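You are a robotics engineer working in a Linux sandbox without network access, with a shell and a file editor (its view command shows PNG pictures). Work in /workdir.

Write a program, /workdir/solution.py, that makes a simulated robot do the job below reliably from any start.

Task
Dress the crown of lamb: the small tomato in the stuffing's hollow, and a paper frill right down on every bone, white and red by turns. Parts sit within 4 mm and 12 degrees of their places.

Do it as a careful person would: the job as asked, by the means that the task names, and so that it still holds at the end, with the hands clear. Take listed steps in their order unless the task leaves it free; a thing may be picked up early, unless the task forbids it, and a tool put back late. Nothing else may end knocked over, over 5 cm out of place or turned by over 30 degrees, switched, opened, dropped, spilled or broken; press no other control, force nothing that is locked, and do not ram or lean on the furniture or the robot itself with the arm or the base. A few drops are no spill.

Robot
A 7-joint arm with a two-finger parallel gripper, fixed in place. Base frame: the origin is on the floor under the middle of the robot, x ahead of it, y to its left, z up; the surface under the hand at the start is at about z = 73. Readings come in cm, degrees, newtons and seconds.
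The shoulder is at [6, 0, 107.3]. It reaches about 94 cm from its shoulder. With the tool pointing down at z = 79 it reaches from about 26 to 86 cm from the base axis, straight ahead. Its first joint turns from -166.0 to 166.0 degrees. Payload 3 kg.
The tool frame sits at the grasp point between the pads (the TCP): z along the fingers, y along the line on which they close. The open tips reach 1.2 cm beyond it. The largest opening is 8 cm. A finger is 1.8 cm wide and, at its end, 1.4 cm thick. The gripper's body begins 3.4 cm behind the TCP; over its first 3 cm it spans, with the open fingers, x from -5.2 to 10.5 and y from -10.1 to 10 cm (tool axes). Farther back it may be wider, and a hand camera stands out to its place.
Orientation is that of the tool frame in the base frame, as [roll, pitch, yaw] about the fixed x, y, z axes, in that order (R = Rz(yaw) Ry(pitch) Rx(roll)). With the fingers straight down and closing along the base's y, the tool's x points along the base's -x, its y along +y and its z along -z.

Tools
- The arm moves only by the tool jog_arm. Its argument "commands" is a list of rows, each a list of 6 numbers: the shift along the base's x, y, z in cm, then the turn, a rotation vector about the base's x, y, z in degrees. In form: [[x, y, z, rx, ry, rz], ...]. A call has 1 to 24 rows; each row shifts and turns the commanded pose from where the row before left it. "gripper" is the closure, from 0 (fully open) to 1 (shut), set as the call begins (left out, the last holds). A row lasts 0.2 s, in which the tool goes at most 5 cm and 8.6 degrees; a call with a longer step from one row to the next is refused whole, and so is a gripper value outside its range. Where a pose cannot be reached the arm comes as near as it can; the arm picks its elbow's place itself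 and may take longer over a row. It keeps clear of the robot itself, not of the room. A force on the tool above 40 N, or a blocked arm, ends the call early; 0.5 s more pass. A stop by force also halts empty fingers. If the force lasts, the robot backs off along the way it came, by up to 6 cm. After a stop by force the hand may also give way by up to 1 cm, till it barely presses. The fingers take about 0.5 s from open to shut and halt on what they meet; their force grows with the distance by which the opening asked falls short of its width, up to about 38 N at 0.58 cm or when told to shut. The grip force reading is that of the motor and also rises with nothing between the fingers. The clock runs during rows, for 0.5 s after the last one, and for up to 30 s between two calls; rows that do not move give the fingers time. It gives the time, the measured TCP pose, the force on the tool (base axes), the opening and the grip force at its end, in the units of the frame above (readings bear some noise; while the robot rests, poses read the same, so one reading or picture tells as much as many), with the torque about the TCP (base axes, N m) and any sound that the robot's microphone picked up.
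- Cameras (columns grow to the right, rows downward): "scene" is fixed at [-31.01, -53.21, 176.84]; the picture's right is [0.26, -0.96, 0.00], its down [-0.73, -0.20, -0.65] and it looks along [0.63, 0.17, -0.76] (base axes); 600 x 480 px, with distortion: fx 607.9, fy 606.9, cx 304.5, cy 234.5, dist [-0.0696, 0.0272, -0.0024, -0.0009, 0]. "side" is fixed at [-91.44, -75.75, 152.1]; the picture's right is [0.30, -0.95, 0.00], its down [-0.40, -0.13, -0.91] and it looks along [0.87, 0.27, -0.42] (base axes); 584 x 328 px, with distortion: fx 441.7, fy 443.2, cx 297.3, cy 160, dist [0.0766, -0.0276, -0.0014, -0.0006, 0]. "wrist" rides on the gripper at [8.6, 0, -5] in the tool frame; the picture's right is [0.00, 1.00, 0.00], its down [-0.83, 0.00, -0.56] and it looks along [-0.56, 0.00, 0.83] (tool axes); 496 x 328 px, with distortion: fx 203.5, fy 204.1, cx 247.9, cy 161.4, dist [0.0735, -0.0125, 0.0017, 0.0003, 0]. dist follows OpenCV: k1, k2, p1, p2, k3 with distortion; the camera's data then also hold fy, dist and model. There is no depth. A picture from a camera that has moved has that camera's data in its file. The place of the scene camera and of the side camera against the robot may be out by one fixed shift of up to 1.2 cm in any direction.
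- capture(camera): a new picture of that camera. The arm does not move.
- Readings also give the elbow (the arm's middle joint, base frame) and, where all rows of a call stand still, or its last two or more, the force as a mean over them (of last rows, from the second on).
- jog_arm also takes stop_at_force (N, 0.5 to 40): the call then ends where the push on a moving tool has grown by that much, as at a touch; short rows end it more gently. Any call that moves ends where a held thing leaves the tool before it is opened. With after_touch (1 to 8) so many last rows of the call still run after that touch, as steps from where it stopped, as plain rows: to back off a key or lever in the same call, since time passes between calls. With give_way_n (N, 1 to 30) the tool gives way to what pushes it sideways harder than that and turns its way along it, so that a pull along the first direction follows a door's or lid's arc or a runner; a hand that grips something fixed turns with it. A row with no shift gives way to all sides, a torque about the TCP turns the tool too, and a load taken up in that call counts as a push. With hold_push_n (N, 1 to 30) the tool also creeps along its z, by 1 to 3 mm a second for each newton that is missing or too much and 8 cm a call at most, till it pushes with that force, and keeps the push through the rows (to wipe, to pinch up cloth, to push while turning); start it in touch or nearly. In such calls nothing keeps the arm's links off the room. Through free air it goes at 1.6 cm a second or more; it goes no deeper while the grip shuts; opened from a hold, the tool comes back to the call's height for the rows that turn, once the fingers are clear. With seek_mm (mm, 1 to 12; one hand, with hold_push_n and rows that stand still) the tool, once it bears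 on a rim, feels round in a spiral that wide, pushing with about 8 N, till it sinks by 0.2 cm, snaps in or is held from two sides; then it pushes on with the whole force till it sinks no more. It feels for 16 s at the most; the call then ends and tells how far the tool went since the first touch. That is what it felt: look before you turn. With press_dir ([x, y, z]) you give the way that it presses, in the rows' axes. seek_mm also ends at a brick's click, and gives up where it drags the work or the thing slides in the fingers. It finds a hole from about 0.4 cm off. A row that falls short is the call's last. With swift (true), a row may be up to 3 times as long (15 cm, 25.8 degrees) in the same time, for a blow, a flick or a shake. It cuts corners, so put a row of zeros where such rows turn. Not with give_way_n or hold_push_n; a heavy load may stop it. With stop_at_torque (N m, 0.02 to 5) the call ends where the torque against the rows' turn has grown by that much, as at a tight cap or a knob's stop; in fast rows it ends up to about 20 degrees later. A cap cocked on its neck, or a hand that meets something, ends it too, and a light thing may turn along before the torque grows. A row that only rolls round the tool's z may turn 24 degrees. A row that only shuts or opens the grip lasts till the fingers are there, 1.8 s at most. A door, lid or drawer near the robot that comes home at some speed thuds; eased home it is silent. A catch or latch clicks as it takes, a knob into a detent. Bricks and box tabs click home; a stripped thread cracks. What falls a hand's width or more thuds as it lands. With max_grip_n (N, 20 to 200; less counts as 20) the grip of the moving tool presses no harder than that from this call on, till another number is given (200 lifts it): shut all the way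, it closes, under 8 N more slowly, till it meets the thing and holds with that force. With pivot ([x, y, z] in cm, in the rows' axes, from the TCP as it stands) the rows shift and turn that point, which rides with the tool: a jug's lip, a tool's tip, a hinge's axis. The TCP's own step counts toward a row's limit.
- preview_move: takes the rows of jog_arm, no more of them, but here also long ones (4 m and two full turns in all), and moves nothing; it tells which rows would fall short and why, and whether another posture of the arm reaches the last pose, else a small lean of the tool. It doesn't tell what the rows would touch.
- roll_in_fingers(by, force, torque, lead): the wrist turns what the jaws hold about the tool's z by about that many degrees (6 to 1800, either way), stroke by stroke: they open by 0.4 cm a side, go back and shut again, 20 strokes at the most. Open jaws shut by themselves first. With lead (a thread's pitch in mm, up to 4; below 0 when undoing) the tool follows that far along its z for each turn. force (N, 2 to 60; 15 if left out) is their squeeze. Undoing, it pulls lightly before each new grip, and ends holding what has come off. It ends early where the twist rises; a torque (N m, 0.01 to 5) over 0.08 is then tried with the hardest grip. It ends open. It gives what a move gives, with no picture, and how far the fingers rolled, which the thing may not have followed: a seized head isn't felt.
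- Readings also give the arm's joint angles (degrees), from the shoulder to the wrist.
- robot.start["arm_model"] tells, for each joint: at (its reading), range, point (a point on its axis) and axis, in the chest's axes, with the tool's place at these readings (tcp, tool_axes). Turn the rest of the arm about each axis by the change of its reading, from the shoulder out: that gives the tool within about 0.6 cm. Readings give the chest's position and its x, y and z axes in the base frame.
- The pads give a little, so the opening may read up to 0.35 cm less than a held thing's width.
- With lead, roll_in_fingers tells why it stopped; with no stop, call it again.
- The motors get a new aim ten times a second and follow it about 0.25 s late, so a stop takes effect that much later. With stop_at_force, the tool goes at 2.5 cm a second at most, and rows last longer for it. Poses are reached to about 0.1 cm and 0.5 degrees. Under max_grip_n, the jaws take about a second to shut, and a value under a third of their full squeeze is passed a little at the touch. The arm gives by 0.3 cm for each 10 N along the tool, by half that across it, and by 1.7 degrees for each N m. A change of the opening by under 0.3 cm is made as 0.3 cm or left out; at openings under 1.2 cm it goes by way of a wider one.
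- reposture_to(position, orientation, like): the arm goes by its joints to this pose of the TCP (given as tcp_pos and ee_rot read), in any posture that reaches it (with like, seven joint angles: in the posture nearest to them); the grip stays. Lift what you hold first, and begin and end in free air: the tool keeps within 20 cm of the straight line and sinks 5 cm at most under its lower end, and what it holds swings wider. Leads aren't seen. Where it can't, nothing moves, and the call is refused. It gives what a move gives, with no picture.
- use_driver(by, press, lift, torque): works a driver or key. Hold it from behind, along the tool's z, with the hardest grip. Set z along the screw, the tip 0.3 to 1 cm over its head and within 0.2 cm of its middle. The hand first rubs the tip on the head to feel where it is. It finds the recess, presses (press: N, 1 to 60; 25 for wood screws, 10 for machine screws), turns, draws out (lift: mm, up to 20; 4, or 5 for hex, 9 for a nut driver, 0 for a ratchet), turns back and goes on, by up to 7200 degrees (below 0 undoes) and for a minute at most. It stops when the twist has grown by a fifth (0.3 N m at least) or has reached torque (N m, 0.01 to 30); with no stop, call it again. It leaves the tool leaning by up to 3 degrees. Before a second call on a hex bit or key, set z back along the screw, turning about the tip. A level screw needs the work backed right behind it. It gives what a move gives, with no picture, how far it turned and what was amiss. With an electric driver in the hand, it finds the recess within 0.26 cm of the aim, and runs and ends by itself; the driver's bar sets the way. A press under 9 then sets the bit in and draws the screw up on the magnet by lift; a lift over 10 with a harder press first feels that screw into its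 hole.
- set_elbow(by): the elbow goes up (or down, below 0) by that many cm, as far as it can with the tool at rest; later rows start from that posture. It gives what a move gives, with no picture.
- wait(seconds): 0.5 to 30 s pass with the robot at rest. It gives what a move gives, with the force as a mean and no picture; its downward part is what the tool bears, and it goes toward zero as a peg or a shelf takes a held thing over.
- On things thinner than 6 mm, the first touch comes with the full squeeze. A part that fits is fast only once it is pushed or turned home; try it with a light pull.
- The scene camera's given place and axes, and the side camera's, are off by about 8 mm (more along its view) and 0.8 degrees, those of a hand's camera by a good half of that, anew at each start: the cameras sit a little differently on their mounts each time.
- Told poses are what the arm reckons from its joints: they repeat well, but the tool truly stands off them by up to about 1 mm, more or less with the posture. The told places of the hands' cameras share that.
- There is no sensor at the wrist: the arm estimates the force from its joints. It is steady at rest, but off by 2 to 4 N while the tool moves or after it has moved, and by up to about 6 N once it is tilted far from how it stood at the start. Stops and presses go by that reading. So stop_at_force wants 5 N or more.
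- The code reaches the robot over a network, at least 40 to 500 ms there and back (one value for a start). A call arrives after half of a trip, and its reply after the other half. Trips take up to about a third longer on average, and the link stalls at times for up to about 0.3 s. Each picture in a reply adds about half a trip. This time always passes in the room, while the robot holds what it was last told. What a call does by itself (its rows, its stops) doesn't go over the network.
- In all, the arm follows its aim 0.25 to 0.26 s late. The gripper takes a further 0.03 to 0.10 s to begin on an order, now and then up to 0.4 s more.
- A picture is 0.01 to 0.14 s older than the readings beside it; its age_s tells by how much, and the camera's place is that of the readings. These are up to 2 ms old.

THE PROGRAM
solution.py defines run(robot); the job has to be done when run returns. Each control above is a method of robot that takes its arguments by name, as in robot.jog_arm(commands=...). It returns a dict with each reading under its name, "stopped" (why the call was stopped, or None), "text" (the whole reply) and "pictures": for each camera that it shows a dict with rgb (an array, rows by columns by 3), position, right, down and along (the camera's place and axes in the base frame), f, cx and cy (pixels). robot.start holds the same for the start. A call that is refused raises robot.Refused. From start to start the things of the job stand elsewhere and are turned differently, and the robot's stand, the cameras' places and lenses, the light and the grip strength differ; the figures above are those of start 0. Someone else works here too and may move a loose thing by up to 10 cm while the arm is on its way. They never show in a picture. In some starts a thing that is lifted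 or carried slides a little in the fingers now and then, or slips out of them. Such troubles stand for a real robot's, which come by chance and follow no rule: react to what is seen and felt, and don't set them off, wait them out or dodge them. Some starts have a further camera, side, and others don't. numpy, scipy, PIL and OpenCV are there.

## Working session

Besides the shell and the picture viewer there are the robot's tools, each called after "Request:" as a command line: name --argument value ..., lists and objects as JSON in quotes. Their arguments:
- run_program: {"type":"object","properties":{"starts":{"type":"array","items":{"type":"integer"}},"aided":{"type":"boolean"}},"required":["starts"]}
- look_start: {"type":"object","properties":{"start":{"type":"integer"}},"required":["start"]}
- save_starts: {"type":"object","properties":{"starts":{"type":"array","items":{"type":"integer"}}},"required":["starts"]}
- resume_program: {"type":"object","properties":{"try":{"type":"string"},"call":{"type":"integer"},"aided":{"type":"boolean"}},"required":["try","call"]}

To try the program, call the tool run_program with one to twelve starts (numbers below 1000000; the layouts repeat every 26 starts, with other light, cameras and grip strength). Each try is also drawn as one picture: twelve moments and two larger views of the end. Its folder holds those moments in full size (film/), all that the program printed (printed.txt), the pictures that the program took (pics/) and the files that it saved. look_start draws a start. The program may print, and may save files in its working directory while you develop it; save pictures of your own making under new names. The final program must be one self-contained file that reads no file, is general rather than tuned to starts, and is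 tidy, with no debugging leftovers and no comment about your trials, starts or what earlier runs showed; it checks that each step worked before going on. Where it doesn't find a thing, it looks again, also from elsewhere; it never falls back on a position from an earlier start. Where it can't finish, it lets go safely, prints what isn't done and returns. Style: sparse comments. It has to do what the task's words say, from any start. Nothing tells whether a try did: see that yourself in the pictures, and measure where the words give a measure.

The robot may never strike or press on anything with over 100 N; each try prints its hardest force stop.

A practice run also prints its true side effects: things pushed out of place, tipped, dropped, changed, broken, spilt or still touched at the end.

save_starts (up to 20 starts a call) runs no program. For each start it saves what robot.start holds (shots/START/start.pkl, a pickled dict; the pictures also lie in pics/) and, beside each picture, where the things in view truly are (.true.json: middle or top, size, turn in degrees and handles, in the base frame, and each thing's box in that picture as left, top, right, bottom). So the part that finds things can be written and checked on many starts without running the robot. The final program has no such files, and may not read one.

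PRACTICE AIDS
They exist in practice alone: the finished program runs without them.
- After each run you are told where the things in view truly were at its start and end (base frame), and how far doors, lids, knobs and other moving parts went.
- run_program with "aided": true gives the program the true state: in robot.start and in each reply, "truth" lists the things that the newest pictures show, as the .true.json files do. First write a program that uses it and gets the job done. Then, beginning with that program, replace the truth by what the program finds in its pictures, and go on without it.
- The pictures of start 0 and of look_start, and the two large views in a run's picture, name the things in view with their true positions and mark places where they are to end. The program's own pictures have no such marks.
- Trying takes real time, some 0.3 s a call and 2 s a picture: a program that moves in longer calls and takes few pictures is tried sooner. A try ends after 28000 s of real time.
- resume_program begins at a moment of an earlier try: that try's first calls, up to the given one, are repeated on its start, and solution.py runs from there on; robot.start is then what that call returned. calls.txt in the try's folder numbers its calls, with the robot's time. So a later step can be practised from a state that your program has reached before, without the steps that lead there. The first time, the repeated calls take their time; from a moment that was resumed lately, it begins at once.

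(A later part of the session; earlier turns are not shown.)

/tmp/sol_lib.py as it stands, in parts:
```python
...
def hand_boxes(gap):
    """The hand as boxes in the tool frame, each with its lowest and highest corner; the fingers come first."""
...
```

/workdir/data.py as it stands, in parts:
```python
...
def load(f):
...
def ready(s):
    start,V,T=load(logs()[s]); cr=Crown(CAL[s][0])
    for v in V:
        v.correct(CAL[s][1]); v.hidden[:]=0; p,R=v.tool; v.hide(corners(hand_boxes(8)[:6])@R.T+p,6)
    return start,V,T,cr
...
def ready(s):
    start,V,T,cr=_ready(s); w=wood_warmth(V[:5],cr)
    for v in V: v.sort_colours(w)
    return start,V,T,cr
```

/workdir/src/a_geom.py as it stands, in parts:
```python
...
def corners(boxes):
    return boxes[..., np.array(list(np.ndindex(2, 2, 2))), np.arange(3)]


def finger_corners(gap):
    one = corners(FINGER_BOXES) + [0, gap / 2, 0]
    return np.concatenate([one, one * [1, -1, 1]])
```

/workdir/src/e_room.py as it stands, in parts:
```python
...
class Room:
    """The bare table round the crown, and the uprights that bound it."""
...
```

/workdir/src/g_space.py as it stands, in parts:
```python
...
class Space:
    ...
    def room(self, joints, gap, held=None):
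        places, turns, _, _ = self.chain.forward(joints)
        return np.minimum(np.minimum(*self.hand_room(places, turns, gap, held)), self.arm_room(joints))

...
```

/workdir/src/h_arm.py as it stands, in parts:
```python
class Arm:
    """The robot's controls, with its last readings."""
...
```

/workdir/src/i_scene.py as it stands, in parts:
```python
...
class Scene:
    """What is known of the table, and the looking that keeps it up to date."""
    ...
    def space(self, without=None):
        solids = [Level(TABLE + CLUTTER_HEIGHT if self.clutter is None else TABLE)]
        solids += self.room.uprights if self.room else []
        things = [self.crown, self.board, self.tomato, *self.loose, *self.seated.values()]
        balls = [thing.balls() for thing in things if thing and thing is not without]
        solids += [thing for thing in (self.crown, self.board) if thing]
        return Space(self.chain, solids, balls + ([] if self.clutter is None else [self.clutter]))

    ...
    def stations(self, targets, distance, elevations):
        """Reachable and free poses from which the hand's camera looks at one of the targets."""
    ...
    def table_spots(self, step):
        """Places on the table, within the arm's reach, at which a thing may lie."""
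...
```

```bash
cd /workdir && cat src/e_room.py src/f_chain.py src/g_space.py src/h_arm.py src/i_scene.py
```

```text
class Level:
    def __init__(self, height):
        self.height = height

    def distance(self, points):
        return points[..., 2] - self.height


class Upright:
    """A wall or a leaning card that rises from a straight line on the table."""

    def __init__(self, point, facing, ends, views, crown):
        self.point, self.along = point, np.cross(UP, facing)
        self.normal, self.ends = facing, (-np.inf, np.inf)
        along, up = np.meshgrid(np.arange(max(ends[0], -30), min(ends[1], 30), 0.4), np.arange(3, 18, 0.4))
        best = 0.75
        for lean in np.radians(np.arange(0, 50, 2)):
            slope = np.cos(lean) * UP - np.sin(lean) * facing
            match = likeness(point + along[..., None] * self.along + up[..., None] * slope, views, crown)
            if match > best:
                best, self.normal, self.ends = match, np.cross(self.along, slope), ends

    def distance(self, points):
        offset = points - self.point
        along, ahead = offset @ self.along, offset @ self.normal
        beside = np.maximum(self.ends[0] - along, along - self.ends[1])
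        return np.hypot(np.maximum(ahead, 0), np.maximum(beside, 0)) + np.minimum(np.maximum(ahead, beside), 0)


def likeness(sheet, views, crown):
    """How well the views agree on a print that lies on this sheet of points."""
    prints = []
    for view in views:
        uv = view.project(sheet)
        light = sample(view.light, uv)
        prints.append(((view.shows(uv) & ~crown.hides(view.at, sheet)) * (blur(light, 1) - blur(light, 5))).ravel())
    prints = np.array(prints)
    products, powers = prints @ prints.T, prints ** 2 @ (prints != 0).T
    pairs = np.triu_indices(len(views), 1)
    return products[pairs].sum() / (np.sqrt(powers * powers.T)[pairs].sum() + 0.002 * prints.shape[1])


class Room:
    """The bare table round the crown, and the uprights that bound it."""
    STEP = 0.5

    def __init__(self, views, crown, shoulder):
        span = np.arange(-60, 60.1, self.STEP)
        self.cells = crown.platter + np.stack([*np.meshgrid(span, span, indexing='ij'), np.zeros((len(span),) * 2)], -1)
        off_platter = norm(self.cells - crown.platter) > PLATTER_RADIUS + 1
        wood = weights = slope = 0
        for view in views:
            uv = view.project(self.cells)
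            seen = view.shows(uv) & ~crown.hides(view.at, self.cells) & off_platter
            weight = ndi.binary_erosion(seen, iterations=2) * unit(view.at - self.cells)[..., 2] ** 3
            warmth = blur(sample(np.minimum(view.warm, 1.1), uv), 0.8)
            rise = np.stack([*np.gradient(warmth), np.zeros(seen.shape)], -1) / 0.07
            slope = slope + (weight / np.maximum(norm(rise), 1))[..., None] * rise
            wood, weights = wood + weight * sample(view.wood, uv), weights + weight
        self.seen = weights > 0.04
        self.bare = self.seen & (wood > 0.6 * weights)
        self.slope = slope / (weights[..., None] + 0.01)
        self.uprights = [Upright(point, facing, ends, views, crown) for point, facing, ends in self.borders()
                         if min((shoulder - point) @ facing, (crown.platter - point) @ facing) > PLATTER_RADIUS - 1]

    def look_up(self, grid, points):
        index = np.round((points - self.cells[0, 0])[..., :2] / self.STEP).astype(int)
        return grid[tuple(np.moveaxis(np.clip(index, 0, len(grid) - 1), -1, 0))]

    def borders(self):
        """Long straight lines at which the wood ends: a point, the direction toward the wood, and the two ends."""
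        strong = norm(self.slope) > 0.6
        points, inward = self.cells[strong], unit(self.slope[strong])
        facings = level(np.arange(0.0, 360))
        for _ in range(10):
            bins = np.round((points - self.cells[0, 0]) @ facings.T + 200).astype(int)
            aligned = facings @ inward.T > 0.96
            votes = [np.bincount(column[chosen], minlength=400) for column, chosen in zip(bins.T, aligned)]
            angle, offset = np.unravel_index(np.argmax(votes), (360, 400))
            on = (bins[:, angle] == offset) & aligned[angle]
            if on.sum() < 50:
                return
            for _ in range(3):
                point = points[on].mean(0)
                facing = np.linalg.svd(points[on, :2] - point[:2], full_matrices=False)[2][1]
                facing = np.append(facing * np.sign(facing @ facings[angle, :2]), 0)
                on = (abs((points - point) @ facing) < 1.3) & (inward @ facing > 0.93)
            points, inward = points[~on], inward[~on]
            along = np.arange(-60, 60.0, self.STEP)
            line = point + along[:, None] * np.cross(UP, facing)
            present = self.look_up(self.slope, line) @ facing > 0.4
            runs, _ = ndi.label(~ndi.binary_opening(self.look_up(self.seen, line) & ~present, iterations=4))
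            lengths = np.bincount(runs, present & (runs > 0)) * self.STEP
            span = along[runs == lengths.argmax()]
            if lengths.max() > 25:
                yield point, facing, (span[0], span[-1])


class Chain:
    """Kinematics of the arm, for many postures at once."""

    def __init__(self, start):
        model, chest = start['arm_model'], np.array(start['chest position'], float)
        self.home = np.array(model['at'], float)
        self.limits = np.array(model['range'], float) + [5, -5]
        self.limits[3, 0] = 36
        self.points = np.array(model['point'], float) + chest
        self.axes = unit(model['axis'])
        self.tcp = np.array(model['tcp'], float) + chest
        self.tool = Rotation.from_matrix(np.array(model['tool_axes'], float).T).as_matrix()
        self.shoulder = self.points[0]
        self.skew = np.cross(np.eye(3), self.axes[:, None])

    def forward(self, joints):
        """Tool place and orientation, and each joint's point and axis."""
        angles = np.radians(joints - self.home)[..., None, None]
        turns = np.eye(3) + np.sin(angles) * self.skew + (1 - np.cos(angles)) * (self.skew @ self.skew)
        total, place = np.eye(3), np.broadcast_to(self.shoulder, (len(joints), 3))
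        points, axes = [], []
        for i, after in enumerate([*self.points[1:], self.tcp]):
            total = total @ turns[:, i]
            points.append(place)
            axes.append(total @ self.axes[i])
            place = place + total @ (after - self.points[i])
        return place, total @ self.tool, np.stack(points, 1), np.stack(axes, 1)

    def inverse(self, places, turns, seed=None):
        """Elbow-up postures for the poses, and whether each pose is reached."""
        joints = self.guess(places, turns) if seed is None else np.array(np.broadcast_to(seed, (len(places), 7)))
        busy, reached = np.arange(len(places)), np.zeros(len(places), bool)
        for _ in range(30):
            q = joints[busy]
            place, tool, points, axes = self.forward(q)
            error = np.hstack([places[busy] - place, 20 * np.radians(turn_between(tool, turns[busy]))])
            done = norm(error) < 0.03
            reached[busy[done]] = True
            jacobian = np.concatenate([np.cross(axes, place[:, None] - points), 20 * axes], 2)
            normal = jacobian @ np.swapaxes(jacobian, 1, 2) + 1.5 * np.eye(7)
            pull = jacobian @ error[..., None]
            normal[:, 2, 2] += 400
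            pull[:, 2, 0] -= 400 * np.radians(q[:, 2])
            step = np.degrees(np.linalg.solve(normal, pull)[..., 0])
            step *= np.minimum(1, 25 / np.maximum(abs(step).max(1, keepdims=True), 1e-9))
            busy = busy[~done]
            joints[busy] = np.clip((q + step)[~done], *self.limits.T)
            if not len(busy):
                break
        return joints, reached

    def guess(self, places, turns):
        heading = bearing(places - self.shoulder)
        roll = bearing(np.stack([turns[:, 1, 1] - turns[:, 0, 0], -turns[:, 1, 0] - turns[:, 0, 1]], -1))
        joints = np.tile([0.0, 30, 0, 100, 0, 50, 0], (len(places), 1))
        joints[:, 0], joints[:, 6] = heading, wrap(heading - roll + 45) - 45
        return joints

    def balls(self, joints):
        """The wrist, forearm and elbow as balls: centres and radii."""
        place, tool, points, axes = self.forward(joints)
        wrist, along, across = points[:, 5], axes[:, 4], axes[:, 5]
        elbow, neck = points[:, 3], place - 21 * tool[..., 2]
        balls = [(wrist - across, 5.6), (wrist + 7.3 * across, 6.0), (wrist + 7.5 * across - 7 * along, 5.2),
                 (wrist + 6 * across - 13 * along, 5.5), (wrist + 2 * across - 19 * along, 6.2),
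                 (wrist - 26 * along, 6.5), (elbow, 11.0), (neck, 5.0), ((neck + wrist) / 2, 5.2),
                 (neck - 4.5 * tool[..., 2], 5.4)]
        return np.stack([b[0] for b in balls], 1), np.array([b[1] for b in balls])


def strain(joints):
    """How near each posture is to a stretched or folded elbow, a straight wrist or the end of the last joint."""
    elbow, wrist, roll = joints[:, 3], joints[:, 5], joints[:, 6]
    parts = [(55 - elbow) / 25, (elbow - 145) / 15, (25 - abs(wrist)) / 18, (abs(roll + 45) - 140) / 25]
    return (np.maximum(parts, 0) ** 2).sum(0)


def box_distance(points, boxes):
    """Signed distance from each point to the nearest of the boxes."""
    beyond = np.maximum(boxes[:, 0] - points[:, None], points[:, None] - boxes[:, 1])
    return (norm(np.maximum(beyond, 0)) + np.minimum(beyond.max(-1), 0)).min(1)


class Space:
    """Solids and balls that the hand and the arm have to keep clear of."""
    FAR = 5.0

    def __init__(self, chain, solids, balls=()):
        self.chain, self.solids = chain, solids
        column = chain.shoulder * [1, 1, 0] + np.outer(np.arange(76.0, 116, 8), UP), np.full(5, 12.0)
        self.centres, self.radii = (np.concatenate(part) for part in zip(column, *balls))
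        ends = corners(HAND_BOXES)
        self.hand_points = np.concatenate([ends.reshape(-1, 3)] + [ends[:2].reshape(-1, 3) * [1, share, 1]
                                                                   for share in (0.15, 0.45, 0.75)])

    def from_solids(self, points):
        return np.min([solid.distance(points) for solid in self.solids], 0)

    def hand_room(self, places, turns, gaps, held=None):
        """For each pose the clearance of the fingers, and that of the hand with what it holds."""
        gaps = np.broadcast_to(gaps, len(places))
        boxes = HAND_BOXES if held is None else np.concatenate([HAND_BOXES, [held]])
        points = self.hand_points if held is None else np.concatenate([self.hand_points, corners(held)])
        shut = finger_corners(0)[[0, 3, 4, 7]].reshape(-1, 3)
        tips = shut + gaps[:, None, None] / 2 * np.outer(np.repeat([1, -1], 16), [0, 1, 0])
        back = np.swapaxes(turns, 1, 2)
        fingers = np.minimum(self.from_solids(places[:, None] + tips @ back).min(1), self.FAR)
        hand = np.minimum(self.from_solids(places[:, None] + points @ back).min(1), self.FAR)
        outside = np.maximum(np.maximum(places.min(0) - self.centres, self.centres - places.max(0)), 0)
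        near = norm(outside) - self.radii < 23
        local, radii = (self.centres[near] - places[:, None]) @ turns, self.radii[near]
        close = (abs(local - [2.9, 0, -5.5]) < np.add.outer(radii + self.FAR, [8.2, 10.5, 10.5])).all(-1)
        pose, ball = np.nonzero(close)
        local = local[close]
        np.minimum.at(hand, pose, box_distance(local, boxes) - radii[ball])
        local[:, 1] = abs(local[:, 1]) - gaps[pose] / 2
        close = norm(local) - radii[ball] < 8
        np.minimum.at(fingers, pose[close], box_distance(local[close], FINGER_BOXES) - radii[ball[close]])
        return fingers, hand

    def arm_room(self, joints):
        centres, radii = self.chain.balls(joints)
        apart = cdist(centres.reshape(-1, 3), self.centres[5:]) - self.radii[5:]
        from_balls = apart.min(1, initial=99).reshape(len(joints), -1)
        return (np.minimum(self.from_solids(centres), from_balls) - radii).min(1)

    def room(self, joints, gap, held=None):
        places, turns, _, _ = self.chain.forward(joints)
        return np.minimum(np.minimum(*self.hand_room(places, turns, gap, held)), self.arm_room(joints))

    def between(self, start, end, step=2.0):
        """Postures from one to another, so close that no part of the hand goes much over a step."""
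        places, turns, _, _ = self.chain.forward(np.linspace(start, end, 9))
        way = norm(np.diff(places, axis=0)) + 0.22 * norm(turn_between(turns[:-1], turns[1:]))
        return np.linspace(start, end, int(8 * way.max() / step) + 2)

    def route(self, start, goal, gap, held=None):
        """Postures that lead from start to goal through free air, rising where they have to."""
        ends = np.array([start, goal])
        places, turns, _, _ = self.chain.forward(ends)
        end_room = self.room(ends, gap, held)
        inward = unit((self.chain.shoulder - places) * [1, 1, 0])

        def free(stops):
            path = np.concatenate([self.between(a, b) for a, b in zip(stops, stops[1:])])
            from_ends = norm(self.chain.forward(path)[0][:, None] - places)
            wanted = np.minimum((end_room - 0.25 + 0.12 * from_ends).min(1), 2.0)
            return (self.room(path, gap, held) >= wanted).all()

        if free(ends):
            return ends
        for pull in (0, 8, 18):
            for height in TABLE + np.array([12, 17, 22, 27, 33, 40]):
                rise = np.outer(np.maximum(height - places[:, 2], 2), UP)
                above, reached = self.chain.inverse(places + rise + pull * inward, turns, ends)
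                if reached.all() and free([start, *above, goal]):
                    return [start, *above, goal]
        raise Trouble('no free way leads there')


class Arm:
    """The robot's controls, with its last readings."""

    def __init__(self, robot):
        self.robot, self.chain = robot, Chain(robot.start)
        self.note(robot.start)
        view = View(robot.start['pictures']['wrist'])
        self.eye_at, self.eye_axes = (view.at - self.place) @ self.turn, self.turn.T @ view.axes
        self.lens, self.mount = view, np.zeros(6)

    def note(self, reply):
        self.place = np.array(reply['tcp_pos'], float)
        self.turn = Rotation.from_euler('xyz', reply['ee_rot'], degrees=True).as_matrix()
        self.joints, self.gap = np.array(reply['joint angles'], float), reply['finger_gap']
        self.stopped = bool(reply.get('stopped'))

    def posture(self):
        return self.chain.inverse(self.place[None], self.turn[None])[0][0]

    def follow(self, places, turns, **options):
        """Go through the poses, one to a row; False if the arm was stopped."""
        places, turns = np.concatenate([[self.place], places]), np.concatenate([[self.turn], turns])
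        rows = np.hstack([np.diff(places, axis=0), turn_between(turns[:-1], turns[1:])]).tolist()
        for first in range(0, len(rows), 24):
            self.note(self.robot.jog_arm(commands=rows[first:first + 24], **options))
            if self.stopped:
                return False
        return True

    def straight(self, place, tool=None, step=2.0, **options):
        swing = turn_between(self.turn, self.turn if tool is None else tool)
        count = int(max(norm(place - self.place) / step, norm(swing) / min(4 * step, 6))) + 1
        shares = np.arange(1, count + 1)[:, None] / count
        return self.follow(self.place + shares * (place - self.place), turn(shares * swing) @ self.turn, **options)

    def settle(self, place, tool):
        for _ in range(2):
            if norm(place - self.place) > 0.06 or norm(turn_between(self.turn, tool)) > 0.35:
                self.straight(place, tool)
        if norm(place - self.place) > 0.3 or norm(turn_between(self.turn, tool)) > 1.5:
            raise Trouble('the arm did not reach its place')

    def travel(self, space, place, tool, held=None):
        goal, reached = self.chain.inverse(place[None], tool[None])
        if not reached[0]:
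            raise Trouble('a place is out of reach')
        self.centre_elbow(space, held)
        stops = space.route(self.posture(), goal[0], self.gap, held)
        legs = [space.between(a, b, 0.5) for a, b in zip(stops, stops[1:])]
        places, turns, _, _ = self.chain.forward(np.concatenate(legs))
        keep = spaced(places, turns)
        places[-1], turns[-1] = place, tool
        if not self.follow(places[keep], turns[keep]) or norm(place - self.place) > 2:
            raise Trouble('the arm was stopped on its way')
        self.centre_elbow(space, held)

    def centre_elbow(self, space, held):
        """Bring the arm back to the posture that the clearances were reckoned for."""
        postures = np.array([self.joints, self.posture()])
        actual, wanted = self.chain.balls(postures)[0]
        if norm(actual - wanted).max() < 5 and abs(self.joints[2]) < 40:
            return
        room = space.room(np.linspace(*postures, 12), self.gap, held)
        if room.min() > 1.5:
            angles = Rotation.from_matrix(self.turn).as_euler('xyz', degrees=True)
            try:
                self.note(self.robot.reposture_to(position=self.place.tolist(), orientation=angles.tolist(),
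                                                  like=postures[1].tolist()))
            except self.robot.Refused:
                pass

    def grip(self, gap):
        self.note(self.robot.jog_arm(commands=[[0.0] * 6] * 4, gripper=float(np.clip(1 - gap / 8, 0, 1))))

    def look(self, camera='wrist'):
        view = View(self.robot.capture(camera=camera)['pictures'][camera])
        if camera == 'wrist':
            view.correct(self.mount)
            view.hide(finger_corners(self.gap) @ self.turn.T + self.place, 7)
        return view

    def tool_for_eye(self, eyes, axes):
        turns = axes @ self.eye_axes.T
        return eyes - turns @ self.eye_at, turns


def spaced(places, turns):
    """Indices of poses that lie at most one row's step apart."""
    keep, last = [], 0
    for index in range(1, len(places) - 1):
        pause = norm(places[index + 1] - places[index]) < 1e-6
        if pause or norm(places[index + 1] - places[last]) > 4 or norm(turn_between(turns[last], turns[index + 1])) > 7.5:
            keep += [index] * (1 + pause)
            last = index
    return keep + [len(places) - 1] * 2


def grid(*spans):
    return np.stack(np.meshgrid(*spans, indexing='ij'), -1).reshape(-1, len(spans))


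class Scene:
    """What is known of the table, and the looking that keeps it up to date."""

    def __init__(self, arm):
        self.arm, self.chain = arm, arm.chain
        self.crown = self.room = self.board = self.wood = self.tomato = None
        self.clutter = None
        self.loose, self.seated, self.views = [], {}, []

    def space(self, without=None):
        solids = [Level(TABLE + CLUTTER_HEIGHT if self.clutter is None else TABLE)]
        solids += self.room.uprights if self.room else []
        things = [self.crown, self.board, self.tomato, *self.loose, *self.seated.values()]
        balls = [thing.balls() for thing in things if thing and thing is not without]
        solids += [thing for thing in (self.crown, self.board) if thing]
        return Space(self.chain, solids, balls + ([] if self.clutter is None else [self.clutter]))

    def look(self):
        view = self.arm.look()
        if self.wood:
            view.sort_colours(self.wood)
        return view

    def spot_crown(self):
        """Rough place of the crown; the hand is turned aside for another look if need be."""
        arm = self.arm
        views = [View(picture) for picture in arm.robot.start['pictures'].values()]
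        place, tool = arm.place, arm.turn
        for swing in (-15, 15, -30, None):
            spot, score = max((spot_crown(view) for view in views[:]), key=lambda found: found[1])
            if score > 0.5:
                return spot
            if swing is not None:
                arm.travel(self.space(), turn(swing * UP) @ place + 8 * UP, turn(swing * UP) @ tool)
                views = [arm.look('scene'), arm.look()]
        raise Trouble('the crown was not found')

    def find_crown(self):
        arm, spot = self.arm, self.spot_crown()
        heading = bearing(spot - self.chain.shoulder)
        arm.travel(self.space(), spot + 32 * UP, frame(-UP, -level(heading)))
        self.views = [self.look()]
        spot, _ = find_platter(self.views, spot, 8)
        for extra in (0, 35):
            for yaw, lean in ((-90, 0.15), (-20, -0.2), (20, 0.15), (90, 0.15), (165, 0.0)):
                ahead = level(heading + yaw + extra)
                arm.travel(self.space(), spot + 24 * UP, frame(lean * ahead - UP, -ahead))
                self.views.append(self.look())
            spot, _ = find_platter(self.views, spot, 3)
            crown, arm.mount, share = calibrate(self.views, spot)
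            if share > 0.6:
                self.crown, self.wood = crown, wood_warmth(self.views, crown)
                for view in self.views:
                    view.sort_colours(self.wood)
                self.room = Room(self.views, crown, self.chain.shoulder)
                return
        raise Trouble('the bones were not found')

    def stations(self, targets, distance, elevations):
        """Reachable and free poses from which the hand's camera looks at one of the targets."""
        index, azimuth, elevation, roll = grid(np.arange(len(targets)), np.arange(0.0, 360, 45), elevations,
                                               np.arange(0.0, 360, 45)).T
        back = np.cos(np.radians(elevation))[:, None] * level(azimuth) + np.outer(np.sin(np.radians(elevation)), UP)
        eyes, axes = targets[index.astype(int)] + distance * back, frame(-back, level(roll))
        places, turns = self.arm.tool_for_eye(eyes, axes)
        good = np.flatnonzero((turns[:, 2, 2] < -0.7) & (norm(places - self.chain.shoulder) < 90))
        joints, reached = self.chain.inverse(places[good], turns[good])
        reached &= strain(joints) < 1
        good, joints = good[reached], joints[reached]
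        free = self.space().room(joints, 8.0) > 3 if len(good) else []
        return eyes[good[free]], axes[good[free]], joints[free]

    def look_from(self, eye, axes):
        self.arm.travel(self.space(), *self.arm.tool_for_eye(eye, axes))
        return self.look()

    def covers(self, eye, axes, points):
        """Whether a camera at this pose would show each point well."""
        local = (points - eye) @ axes
        x, y = (local[:, :2] / np.maximum(local[:, 2:], 0.1)).T
        inside = (abs(x) < 0.95) & (y > -0.65) & ((y < 0.18) | ((y < 0.65) & (abs(x) < 0.2)))
        return inside & (norm(local) < 40) & ~self.crown.hides(eye, points)

    def table_spots(self, step):
        """Places on the table, within the arm's reach, at which a thing may lie."""
        span = np.arange(-46, 46.1, step)
        spots = self.crown.platter + grid(span, span, [0.0])
        radius = norm(spots - self.crown.platter)
        open_table = ndi.binary_dilation(self.room.bare, iterations=6)
        good = (radius < 46) & (radius > 9) & self.room.look_up(open_table, spots) | (radius > 9) & (radius < 15)
        good &= norm((spots - self.chain.shoulder)[:, :2]) < 93
        for upright in self.room.uprights:
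            good &= upright.distance(spots) > 0
        return spots[good]

    def tour(self, count):
        cells = self.table_spots(3) + 3 * UP
        need = np.exp(-norm(cells - self.crown.middle) / 40)
        eyes, axes, joints = self.stations(self.table_spots(11.5), 30, [68.0, 86.0])
        cover = np.array([self.covers(eye, tool, cells) for eye, tool in zip(eyes, axes)])
        unused = np.ones(len(eyes), bool)
        for _ in range(count):
            gain = cover @ need / need.sum() - 0.0003 * abs(joints - self.arm.joints).max(1) - 0.05 * strain(joints)
            best = np.argmax(np.where(unused, gain, -9))
            need, unused = need * np.where(cover[best], 0.4, 1), unused & (norm(eyes - eyes[best]) > 9)
            yield self.look_from(eyes[best], axes[best])
```

```bash
cd /workdir && cat dev/spy.py dev/survey.py data.py lib.py build.py mont.py
```

```text
import pickle, time
class Spy:
    def __init__(s,robot): s.r=robot; s.start=robot.start; s.Refused=robot.Refused; s.log=[]; s.last=robot.start
    def __getattr__(s,name):
        def call(**kw):
            r=getattr(s.r,name)(**kw)
            if name=='capture': s.log.append(('',kw['camera'],r,s.last))
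            elif 'tcp_pos' in r: s.last=r
            return r
        return call
    def save(s): pickle.dump((s.start,s.log),open('log.pkl','wb'))
def run(robot):
    robot=Spy(robot)
    try:
        arm=Arm(robot); sc=Scene(arm); sc.find_crown(); t=time.time()
        for v in sc.tour(8):
            p=arm.place
            arm.straight(p+2.5*v.axes[:,0]); sc.look()
            d=unit(v.axes[:,1]*[1,1,0]); arm.straight(p+2.5*d); sc.look()
        print(time.time()-t)
    finally: robot.save()
from lib import *
def logs():
    out={}
    for f in sorted(glob.glob('/workdir/runs/0[01]*/log.pkl')):
        n=int(f.split('/')[-2][:3])
        if 9<=n<=12: out[int(f.split('start')[1].split('/')[0])]=f
    return dict(sorted(out.items()))
def load(f):
    start,log=pickle.load(open(f,'rb')); V=[]; T={}
    for name,cam,r,last in log:
        for t in r['truth']: T[(t['name'],tuple(t['centre']))]=t
        if cam!='wrist': continue
        v=View(r['pictures'][cam]); v.name=name
        R=Rotation.from_euler('xyz',last['ee_rot'],degrees=True).as_matrix(); v.tool=(np.array(last['tcp_pos']),R)
        v.hide(corners(hand_boxes(last['finger_gap'])[:6])@R.T+last['tcp_pos'],6); V.append(v)
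    for t in start['truth']: T[(t['name'],tuple(t['centre']))]=t
    return start,V,list(T.values())
CAL=pickle.load(open('/workdir/calib.pkl','rb')) if os.path.exists('/workdir/calib.pkl') else {}
def ready(s):
    start,V,T=load(logs()[s]); cr=Crown(CAL[s][0])
    for v in V:
        v.correct(CAL[s][1]); v.hidden[:]=0; p,R=v.tool; v.hide(corners(hand_boxes(8)[:6])@R.T+p,6)
    return start,V,T,cr
def gray(a,lo,hi): return cv2.cvtColor(np.clip((a-lo)/(hi-lo)*255,0,255).astype('u1'),cv2.COLOR_GRAY2BGR)
def sheet(ims,cols,f='v/a.png',sc=1):
    ims=list(ims)
    h=max(i.shape[0] for i in ims); w=max(i.shape[1] for i in ims)
    ims=[np.pad(i,((0,h-i.shape[0]),(0,w-i.shape[1]),(0,0))) for i in ims]
    while len(ims)%cols: ims.append(ims[0]*0)
    cv2.imwrite(f,cv2.resize(np.vstack([np.hstack(ims[i:i+cols]) for i in range(0,len(ims),cols)]),None,fx=sc,fy=sc,interpolation=cv2.INTER_AREA))
_ready=ready
def ready(s):
    start,V,T,cr=_ready(s); w=wood_warmth(V[:5],cr)
    for v in V: v.sort_colours(w)
    return start,V,T,cr
import build as _b, pickle, glob, os, time, sys
open('/tmp/sol_lib.py','w').write(_b.source())
exec(compile(_b.source(),'/tmp/sol_lib.py','exec'))
import glob,sys
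def source(extra=()):
    return ''.join(open(f).read() for f in sorted(glob.glob('/workdir/src/*.py'))+list(extra))
if __name__=='__main__':
    open('/workdir/solution.py','w').write(source(sys.argv[1:]))
import sys,cv2,numpy as np
out=sys.argv[1]; cols=int(sys.argv[2]); sc=float(sys.argv[3]); ims=[]
for f in sys.argv[4:]:
    im=cv2.imread(f); im=cv2.resize(im,None,fx=sc,fy=sc,interpolation=cv2.INTER_CUBIC)
    cv2.putText(im,f.split('/')[-1][:-4],(4,14),0,.5,(0,255,0),1); ims.append(im)
h=max(i.shape[0] for i in ims); w=max(i.shape[1] for i in ims)
ims=[np.pad(i,((0,h-i.shape[0]),(0,w-i.shape[1]),(0,0))) for i in ims]
while len(ims)%cols: ims.append(ims[0]*0)
cv2.imwrite(out,np.vstack([np.hstack(ims[i:i+cols]) for i in range(0,len(ims),cols)]))
```

View /workdir/start0/pics/000_scene.png

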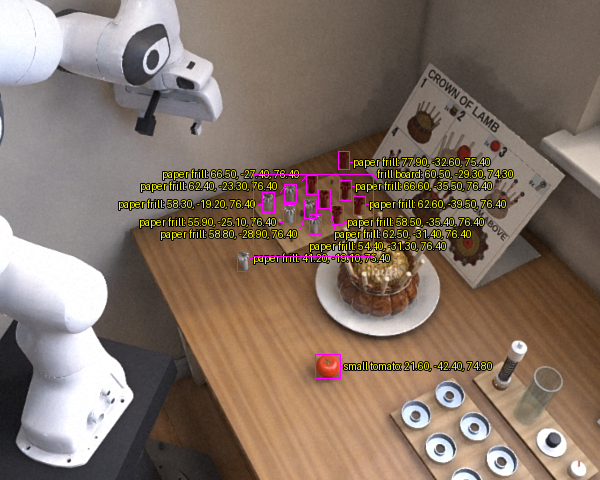

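```bash
cd /workdir && cat lay.py t_fr.py && ls runs | tail -20 && ls v | head -50 && python3 -c "
import json
d=json.load(open('shots/0/pics/'+sorted(__import__('os').listdir('shots/0/pics'))[0].replace('.json','')+'.json')); print(str(d)[:600])
" ; ls shots/0 shots/0/pics
```

```text
import json,numpy as np,glob,os
def layouts():
    L={}
    for d in sorted(glob.glob('/workdir/shots/*'),key=lambda d:int(os.path.basename(d))):
        s=int(os.path.basename(d)); l=L.setdefault(s%26,{})
        for c in ['scene','side','wrist']:
            f=f'{d}/pics/000_{c}.true.json'
            if not os.path.exists(f): continue
            T=json.load(open(f))['things']
            fr=[t for t in T if t['name']=='paper frill']
            if len(fr)>len(l.get('frills',[])): l['frills']=fr
            for t in T:
                if t['name'] not in('paper frill',): l.setdefault(t['name'],t)
    return L
if __name__=='__main__':
  for s,l in sorted(layouts().items()):
    c=l.get('lamb crown roast')
    if not c: print(s,'no crown',list(l)); continue
    a=np.radians(c['yaw']+90); M=np.array([[np.cos(a),np.sin(a)],[-np.sin(a),np.cos(a)]]); C=np.array(c['centre'][:2])
    f=lambda p:(M@(np.array(p[:2])-C)).round(1).tolist()
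    print(s,'shoulder',f([6,0]),'yaw',c['yaw']+90,'tom',f(l['small tomato']['centre']),'board',(f(l['frill board']['centre']),l['frill board']['yaw']-c['yaw']) if 'frill board' in l else '', 'card',(f(l['crown roast leaflet']['centre']),l['crown roast leaflet']['yaw']-c['yaw']) if 'crown roast leaflet' in l else '')
    o=[]
    for t in l['frills']:
        r=np.hypot(t['centre'][0]-6,t['centre'][1]); q=f(t['centre'])
        if r>78 or q[1]>35 or t['tilt'] or np.hypot(*q)<17.5 or q[0]>12: o.append(f"{q} z{t['centre'][2]} r{r:.0f}"+(f" TILT{t['tilt']}" if t['tilt'] else ''))
    print('     ','; '.join(o))
from data import *
S=[int(a) for a in sys.argv[1:]] or logs()
E=[]
for s in S:
    start,V,T,cr=ready(s); F=[t for t in T if t['name']=='paper frill']; t0=time.time()
    c=[t for t in T if 'lamb' in t['name']][0]; yaw=c['yaw']+90.; X=level(yaw);Y=np.cross(UP,X); off=np.r_[cr.middle[:2]-c['centre'][:2],0]
    g=np.stack(np.meshgrid(np.arange(-36,21.5,.5),np.arange(-22,41.5,.5),np.arange(1,6,.5)),-1).reshape(-1,3)
    g=g[(norm(g[:,:2])>9.5)&((g[:,0]<17.5)|(g[:,1]>28))]; spots=cr.middle+g@np.array([X,Y,UP])
    U=V[:-3] if len(V)>11 else V
    D=find_frills('white',U,cr,spots)+find_frills('red',U,cr,spots)
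    P=np.array([t['centre'] for t in F])+off; o=[]; hit=set(); sh=[]
    for d in D:
        k=norm(P-d.middle).argmin(); e=d.middle-P[k]; tilt=np.degrees(np.arccos(d.axis[2]))
        if norm(e)>1: o.append(f'FP {d.colour} {(np.array([X,Y,UP])@(d.middle-cr.middle)).round(1)} t{tilt:.0f} s{d.share:.2f}')
        else:
            hit.add(k); E.append([*e,tilt-F[k]['tilt']]); sh.append(d.share)
            if F[k]['tilt'] or norm(e)>.3 or tilt>5: o.append(f"{d.colour} e{e.round(2)} t{tilt:.0f}/{F[k]['tilt']} s{d.share:.2f}")
    print(s,len(hit),'of',len(F),'min share %.2f'%min(sh),'%.1fs'%(time.time()-t0),'; '.join(o))
print(np.mean(E,0).round(2),np.std(E,0).round(2))
010_start9
011_start15
011_start22
011_start23
011_start24
011_start25
011_start6
012_start14
012_start16
012_start17
012_start18
012_start19
012_start20
012_start21
012_start38
013_start12
013_start5
014_start18
014_start20
014_start23
a.png
b.png
m0.png
m12.png
m18.png
m6.png
{'position': [-31.01, -53.21, 176.84], 'right': [0.2629, -0.9648, 0.0], 'down': [-0.7329, -0.1997, -0.6504], 'along': [0.6275, 0.171, -0.7596], 'f': 607.9, 'cx': 304.5, 'cy': 234.5, 'fy': 606.9, 'dist': [-0.0696, 0.0272, -0.0024, -0.0009, 0], 'model': 'radial', 'age_s': 0.075}
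shots/0:
pics
start.pkl

shots/0/pics:
000_scene.json
000_scene.png
000_scene.true.json
000_side.json
000_side.png
000_side.true.json
000_wrist.json
000_wrist.png
000_wrist.true.json
```

```bash
cd /workdir && python3 lay.py
```

```text
0 shoulder [-60.2, 7.2] yaw -45.0 tom [-19.2, -11.7] board ([-1.0, 25.0], 0.0) card 
      [13.6, 35.0] z75.4 r79
1 shoulder [-65.3, -1.2] yaw 45.0 tom [3.0, -19.4] board ([-1.0, 25.0], 0.0) card 
      [14.8, 30.4] z75.4 r86; [13.9, 20.3] z75.4 r82; [-6.2, 15.7] z75.4 r61
2 no crown ['frills', 'small tomato', 'drip cup']
3 no crown ['frills', 'small tomato', 'drip cup']
4 shoulder [-65.3, -11.2] yaw 45.0 tom [-17.2, -15.8] board  card 
      [1.9, 30.6] z76.4 r79; [-0.1, 38.0] z75.4 r82; [7.7, 25.0] z76.4 r81; [7.7, 19.4] z76.4 r79
5 shoulder [-65.3, -1.2] yaw 45.0 tom [-1.8, -19.9] board ([-3.5, 24.3], 2.0) card 
      [5.9, 38.3] z75.4 r81; [14.3, 35.8] z75.4 r88
6 shoulder [-58.5, 3.0] yaw 0.0 tom [-14.5, -18.2] board ([-1.0, 25.0], 0.0) card 
      [4.1, 37.4] z75.4 r71; [13.2, 22.1] z74.1 r74 TILT83
7 shoulder [-68.5, -7.0] yaw 0.0 tom [-1.0, -20.7] board ([-1.0, 25.0], 0.0) card 
      [1.9, 30.6] z76.4 r80; [-4.0, 37.2] z75.4 r78; [6.9, 38.2] z75.4 r88; [13.5, 24.6] z75.4 r88; [7.7, 19.4] z76.4 r81
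8 shoulder [-58.5, -17.0] yaw 0.0 tom [-17.6, -6.8] board ([0.5, 28.4], -6.0) card 
      [4.0, 33.6] z76.4 r80; [9.8, 33.0] z76.4 r85; [9.2, 27.4] z76.4 r81; [-6.6, 18.1] z74.1 r63 TILT83
9 shoulder [-58.5, 3.0] yaw 0.0 tom [-18.9, -10.6] board  card 
      [3.9, 37.1] z75.4 r71
10 shoulder [-65.3, -6.3] yaw 45.0 tom [-19.1, -13.3] board  card 
      [-0.4, 35.1] z76.4 r77; [-8.6, 35.1] z76.4 r70; [7.8, 34.9] z76.4 r84; [5.4, 29.6] z76.4 r79; [0.6, 16.8] z75.4 r70; [7.4, 22.7] z76.4 r78
11 shoulder [-58.5, 3.0] yaw 0.0 tom [-17.4, -16.0] board  card 
      [-4.9, 38.0] z75.4 r64
12 shoulder [-58.5, -7.0] yaw 0.0 tom [-13.0, -18.6] board ([-0.6, 27.0], 17.0) card 
      [10.5, 40.4] z74.1 r84 TILT83; [0.8, 16.2] z74.1 r64 TILT83
13 shoulder [-58.5, -7.0] yaw 0.0 tom [-18.1, -12.9] board ([-1.0, 25.0], 0.0) card 
      [12.7, 34.7] z75.4 r83; [-3.4, 17.0] z76.4 r60
14 shoulder [-58.5, -7.0] yaw 0.0 tom [-1.2, -20.2] board ([-3.7, 24.4], -2.0) card 
      [1.0, 38.0] z75.4 r75; [14.5, 32.3] z75.4 r83
15 shoulder [-58.5, 3.0] yaw 0.0 tom [-7.8, -19.7] board  card 
      [-10.7, 13.9] z74.1 r49 TILT83; [6.1, 38.4] z75.4 r74
16 shoulder [-58.5, 8.0] yaw 0.0 tom [-8.6, -19.6] board ([-2.5, 24.3], -2.0) card 
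      [5.6, 36.9] z75.4 r70; [-5.2, 38.6] z75.4 r61; [13.1, 35.8] z75.4 r77
17 shoulder [-70.2, 3.7] yaw 45.0 tom [-9.1, -18.5] board ([-2.6, 25.7], 0.0) card 
      [11.9, 35.5] z75.4 r88; [12.0, 28.6] z75.4 r86; [6.2, 20.2] z76.4 r78
18 shoulder [-60.2, 2.3] yaw -45.0 tom [-21.0, -15.1] board ([-1.0, 25.0], 0.0) card 
      [-7.2, 36.8] z75.4 r63
19 shoulder [-65.3, -1.2] yaw 45.0 tom [-15.8, -17.3] board ([-1.8, 26.4], 3.0) card 
      [16.5, 29.3] z75.4 r87
20 shoulder [-65.3, 3.7] yaw 45.0 tom [4.2, -20.0] board  card 
      [-13.4, 36.9] z75.4 r62; [-3.9, 36.1] z75.4 r69
21 no crown ['frills', 'small tomato', 'drip cup', 'frill board']
22 shoulder [-70.3, -1.3] yaw 45.0 tom [-19.7, -14.5] board  card 
      [1.8, 30.5] z76.4 r79; [-14.6, 13.2] z74.1 r58 TILT83; [-3.3, 37.1] z75.4 r77; [6.2, 25.9] z76.4 r81; [-3.9, 17.0] z76.4 r69; [7.6, 19.4] z76.4 r81
23 shoulder [-58.5, 3.0] yaw 0.0 tom [-1.8, -18.3] board  card 
      [-1.6, 38.5] z75.4 r67; [-9.6, 36.9] z75.4 r60; [15.5, 35.8] z75.4 r81; [-2.4, 14.7] z75.0 r57 TILT59
24 shoulder [-58.5, -2.0] yaw 0.0 tom [-14.7, -20.0] board  card 
      [1.1, 37.4] z75.4 r71; [12.6, 16.6] z74.1 r73 TILT83
25 shoulder [-58.5, 3.0] yaw 0.0 tom [-9.1, -19.7] board ([-0.7, 25.0], -2.0) card 
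      [3.0, 37.4] z75.4 r70; [-6.6, 13.5] z74.1 r53 TILT83; [-7.6, 37.9] z75.4 r62; [8.4, 37.9] z75.4 r75
```

```bash
cd /workdir && ls runs/012_start20 runs/012_start20/pics | head -50; python3 -c "
import json
for t in json.load(open('shots/0/pics/000_scene.true.json'))['things']: print(t)
" | cut -c1-260
```

```text
runs/012_start20:
calls.txt
film
film.png
log.pkl
notes.txt
pics
printed.txt
solution.py

runs/012_start20/pics:
000_scene.json
000_scene.png
000_side.json
000_side.png
000_wrist.json
000_wrist.png
004_wrist.json
004_wrist.png
008_wrist.json
008_wrist.png
010_wrist.json
010_wrist.png
013_wrist.json
013_wrist.png
017_wrist.json
017_wrist.png
019_wrist.json
019_wrist.png
022_wrist.json
022_wrist.png
024_wrist.json
024_wrist.png
027_wrist.json
027_wrist.png
031_wrist.json
031_wrist.png
033_wrist.json
033_wrist.png
035_wrist.json
035_wrist.png
038_wrist.json
038_wrist.png
041_wrist.json
041_wrist.png
043_scene.json
043_scene.png
{'name': 'paper frill', 'centre': [58.3, -19.2, 76.4], 'size': [2.6, 2.6, 4.8], 'yaw': 45.0, 'tilt': 0, 'foot_top_z': [74.0, 78.8], 'box': [262, 192, 274, 212]}
{'name': 'paper frill', 'centre': [66.5, -27.4, 76.4], 'size': [2.6, 2.6, 4.8], 'yaw': 45.0, 'tilt': 0, 'foot_top_z': [74.0, 78.8], 'box': [306, 175, 317, 194]}
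{'name': 'paper frill', 'centre': [55.9, -25.1, 76.4], 'size': [2.6, 2.6, 4.8], 'yaw': -147.0, 'tilt': 0, 'foot_top_z': [74.0, 78.8], 'box': [283, 204, 295, 223]}
{'name': 'paper frill', 'centre': [62.5, -31.4, 76.4], 'size': [2.6, 2.6, 4.8], 'yaw': 45.0, 'tilt': 0, 'foot_top_z': [74.0, 78.8], 'box': [318, 189, 330, 208]}
{'name': 'paper frill', 'centre': [41.2, -19.1, 75.4], 'size': [2.6, 2.6, 4.8], 'yaw': 36.0, 'tilt': 0, 'foot_top_z': [73.0, 77.8], 'box': [237, 251, 249, 271]}
{'name': 'paper frill', 'centre': [58.5, -35.4, 76.4], 'size': [2.6, 2.6, 4.8], 'yaw': 45.0, 'tilt': 0, 'foot_top_z': [74.0, 78.8], 'box': [331, 205, 343, 224]}
{'name': 'paper frill', 'centre': [62.4, -23.3, 76.4], 'size': [2.6, 2.6, 4.8], 'yaw': 45.0, 'tilt': 0, 'foot_top_z': [74.0, 78.8], 'box': [284, 184, 296, 202]}
{'name': 'paper frill', 'centre': [77.9, -32.6, 75.4], 'size': [2.6, 2.6, 4.8], 'yaw': 125.0, 'tilt': 0, 'foot_top_z': [73.0, 77.8], 'box': [338, 151, 349, 169]}
{'name': 'paper frill', 'centre': [58.8, -28.9, 76.4], 'size': [2.6, 2.6, 4.8], 'yaw': -11.0, 'tilt': 0, 'foot_top_z': [74.0, 78.8], 'box': [304, 199, 316, 218]}
{'name': 'paper frill', 'centre': [66.6, -35.5, 76.4], 'size': [2.6, 2.6, 4.8], 'yaw': 45.0, 'tilt': 0, 'foot_top_z': [74.0, 78.8], 'box': [339, 180, 351, 200]}
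{'name': 'paper frill', 'centre': [54.4, -31.3, 76.4], 'size': [2.6, 2.6, 4.8], 'yaw': 45.0, 'tilt': 0, 'foot_top_z': [74.0, 78.8], 'box': [309, 214, 321, 234]}
{'name': 'paper frill', 'centre': [62.6, -39.5, 76.4], 'size': [2.6, 2.6, 4.8], 'yaw': 45.0, 'tilt': 0, 'foot_top_z': [74.0, 78.8], 'box': [353, 196, 365, 215]}
{'name': 'small tomato', 'centre': [21.6, -42.4, 74.8], 'size': [4.6, 4.6, 3.6], 'yaw': 56.0, 'tilt': 0, 'foot_top_z': [73.0, 76.6], 'box': [315, 354, 340, 378]}
{'name': 'frill board', 'centre': [60.5, -29.3, 74.3], 'size': [16.5, 23.0, 2.6], 'yaw': -135.0, 'tilt': 0, 'foot_top_z': [73.0, 75.6], 'box': [253, 174, 373, 256]}
```

```bash
cd /workdir && python3 - <<'E'
import re
s=open('src/i_scene.py').read()
s=s.replace("free = self.space().room(joints, 8.0) > 3 if len(good) else []","free = self.space().room(joints, 8.0) > 2 if len(good) else []")
s=s.replace("self.table_spots(11.5), 30, [68.0, 86.0]","self.table_spots(11.5), 32, [68.0, 86.0]")
open('src/i_scene.py','w').write(s)
s=open('data.py').read()
s=s.replace("corners(hand_boxes(last['finger_gap'])[:6])","finger_corners(last['finger_gap'])").replace("corners(hand_boxes(8)[:6])","finger_corners(8)")
open('data.py','w').write(s)
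E
cat > t_st.py <<'E'
from data import *
class Fake:
    def __init__(s,start): s.start=start
for s in (20,18,23):
    start,V,T,cr=ready(s); arm=Arm(Fake(start)); sc=Scene(arm); sc.crown=cr; sc.room=Room(V[:5],cr,arm.chain.shoulder)
    t=time.time(); e,a,j=sc.stations(sc.table_spots(11.5),32,[68.,86.]); print(s,len(sc.table_spots(11.5)),len(e),time.time()-t)
E
python3 t_st.py && python3 build.py dev/spy.py dev/survey.py
```

```text
20 35 1466 0.23941373825073242
18 34 1411 0.22980690002441406
23 35 1561 0.2442188262939453
```

Request:
run_program --starts '[20,18,23]' --aided true

```text
start 20: the program ran to its end; ended at 94 s after 64 calls; force stops 0; side effects: none; picture: runs/015_start20/film.png
truly, at the start (base frame, cm): paper frill middle [24.8, 46.8, 75.4], turned 40.0 degrees; paper frill middle [36.4, 67.1, 76.4], turned 136.0 degrees; paper frill middle [32.4, 54.8, 76.4], turned 136.0 degrees; paper frill middle [40.4, 63.2, 76.4], turned 136.0 degrees; paper frill middle [37.0, 36.8, 75.4], turned -75.0 degrees; paper frill middle [43.3, 59.0, 76.4], turned 76.0 degrees; paper frill middle [19.2, 60.1, 75.4], turned 132.0 degrees; paper frill middle [26.5, 66.3, 75.4], turned -169.0 degrees; paper frill middle [36.4, 59.0, 76.4], turned 136.0 degrees; paper frill middle [44.4, 67.4, 76.4], turned 136.0 degrees; paper frill middle [40.5, 55.2, 76.4], turned 136.0 degrees; paper frill middle [48.5, 63.5, 76.4], turned 136.0 degrees; small tomato middle [71.9, 32.3, 74.8], turned 153.0 degrees
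truly, at the end (base frame, cm): paper frill middle [24.8, 46.8, 75.4], turned 40.0 degrees; paper frill middle [36.4, 67.1, 76.4], turned 136.0 degrees; paper frill middle [32.4, 54.8, 76.4], turned 136.0 degrees; paper frill middle [40.4, 63.2, 76.4], turned 136.0 degrees; paper frill middle [37.0, 36.8, 75.4], turned -75.0 degrees; paper frill middle [43.3, 59.0, 76.4], turned 76.0 degrees; paper frill middle [19.2, 60.1, 75.4], turned 132.0 degrees; paper frill middle [26.5, 66.3, 75.4], turned -169.0 degrees; paper frill middle [36.4, 59.0, 76.4], turned 136.0 degrees; paper frill middle [44.4, 67.4, 76.4], turned 136.0 degrees; paper frill middle [40.5, 55.2, 76.4], turned 136.0 degrees; paper frill middle [48.5, 63.5, 76.4], turned 136.0 degrees; small tomato middle [71.9, 32.3, 74.8], turned 153.0 degrees; lamb crown roast middle [54.8, 43.5, 80.5], turned -45.0 degrees; serving platter middle [54.8, 43.5, 74.0], turned 135.0 degrees; heater rod middle [81.5, 26.7, 81.3], turned 135.0 degrees
39.9311318397522

start 18: the program ran to its end; ended at 82 s after 60 calls; force stops 0; side effects: none; picture: runs/015_start18/film.png
truly, at the start (base frame, cm): paper frill middle [61.8, -15.7, 76.4], turned 45.0 degrees; paper frill middle [70.0, -23.9, 76.4], turned 45.0 degrees; paper frill middle [51.1, -12.6, 75.4], turned -172.0 degrees; paper frill middle [66.0, -27.9, 76.4], turned 45.0 degrees; paper frill middle [48.9, -21.6, 75.4], turned -148.0 degrees; paper frill middle [62.1, -31.8, 76.4], turned 45.0 degrees; paper frill middle [64.0, -18.9, 76.4], turned 132.0 degrees; paper frill middle [67.9, -13.1, 75.4], turned -127.0 degrees; paper frill middle [61.9, -23.8, 76.4], turned 45.0 degrees; paper frill middle [70.1, -32.0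, 76.4], turned 45.0 degrees; paper frill middle [58.0, -27.7, 76.4], turned 45.0 degrees; paper frill middle [66.2, -35.9, 76.4], turned 45.0 degrees; small tomato middle [21.5, -40.0, 74.8], turned -63.0 degrees; lamb crown roast middle [47.0, -44.2, 80.5], turned -135.0 degrees; serving platter middle [47.0, -44.2, 74.0], turned 45.0 degrees; frill board middle [64.0, -25.8, 74.3], turned -135.0 degrees
truly, at the end (base frame, cm): paper frill middle [61.8, -15.7, 76.4], turned 45.0 degrees; paper frill middle [70.0, -23.9, 76.4], turned 45.0 degrees; paper frill middle [51.1, -12.6, 75.4], turned -172.0 degrees; paper frill middle [66.0, -27.9, 76.4], turned 45.0 degrees; paper frill middle [48.9, -21.6, 75.4], turned -148.0 degrees; paper frill middle [62.1, -31.8, 76.4], turned 45.0 degrees; paper frill middle [64.0, -18.9, 76.4], turned 132.0 degrees; paper frill middle [67.9, -13.1, 75.4], turned -127.0 degrees; paper frill middle [61.9, -23.8, 76.4], turned 45.0 degrees; paper frill middle [70.1, -32.0, 76.4], turned 45.0 degrees; paper frill middle [58.0, -27.7, 76.4], turned 45.0 degrees; paper frill middle [66.2, -35.9, 76.4], turned 45.0 degrees; small tomato middle [21.5, -40.0, 74.8], turned -63.0 degrees; frill board middle [64.0, -25.8, 74.3], turned -135.0 degrees; lamb crown roast middle [47.0, -44.2, 80.5], turned -135.0 degrees; crown roast leaflet middle [64.3, -63.3, 86.3], turned -135.0 degrees
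36.889039754867554

start 23: the program ran to its end; ended at 64 s after 60 calls; force stops 0; side effects: none; picture: runs/015_start23/film.png
truly, at the start (base frame, cm): paper frill middle [56.1, 27.7, 76.4], turned 90.0 degrees; paper frill middle [62.9, 35.5, 75.4], turned 67.0 degrees; paper frill middle [56.1, 22.1, 76.4], turned 90.0 degrees; paper frill middle [67.7, 22.2, 76.4], turned 90.0 degrees; paper frill middle [46.5, 6.6, 75.4], turned 44.0 degrees; paper frill middle [68.2, 15.4, 76.4], turned -164.0 degrees; paper frill middle [54.9, 33.9, 75.4], turned -103.0 degrees; paper frill middle [80.0, 32.8, 75.4], turned -170.0 degrees; paper frill middle [61.9, 22.2, 76.4], turned 90.0 degrees; paper frill middle [73.5, 22.2, 76.4], turned 90.0 degrees; paper frill middle [62.1, 11.7, 75.0], turned -2.0 degrees; paper frill middle [73.5, 16.6, 76.4], turned 90.0 degrees; small tomato middle [62.7, -21.3, 74.8], turned 101.0 degrees; lamb crown roast middle [64.5, -3.0, 80.5], turned -90.0 degrees; serving platter middle [64.5, -3.0, 74.0], turned 90.0 degrees
truly, at the end (base frame, cm): paper frill middle [56.1, 27.7, 76.4], turned 90.0 degrees; paper frill middle [62.9, 35.5, 75.4], turned 67.0 degrees; paper frill middle [56.1, 22.1, 76.4], turned 90.0 degrees; paper frill middle [67.7, 22.2, 76.4], turned 90.0 degrees; paper frill middle [46.5, 6.6, 75.4], turned 44.0 degrees; paper frill middle [68.2, 15.4, 76.4], turned -164.0 degrees; paper frill middle [54.9, 33.9, 75.4], turned -103.0 degrees; paper frill middle [80.0, 32.8, 75.4], turned -170.0 degrees; paper frill middle [61.9, 22.2, 76.4], turned 90.0 degrees; paper frill middle [73.5, 22.2, 76.4], turned 90.0 degrees; paper frill middle [62.1, 11.7, 75.0], turned -2.0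 degrees; paper frill middle [73.5, 16.6, 76.4], turned 90.0 degrees; small tomato middle [62.7, -21.3, 74.8], turned 101.0 degrees; frill board middle [64.8, 22.2, 74.3], turned -90.0 degrees; lamb crown roast middle [64.5, -3.0, 80.5], turned -90.0 degrees; serving platter middle [64.5, -3.0, 74.0], turned 90.0 degrees
32.96878218650818
```

```bash
cd /workdir && ls runs/015_start20/pics/*wrist.png | wc -l && python3 mont.py v/a.png 4 0.8 $(ls runs/015_start20/pics/*wrist.png | awk 'NR>=2 && NR<=7 || NR>7 && (NR-8)%3==0')
```

```text
31
```

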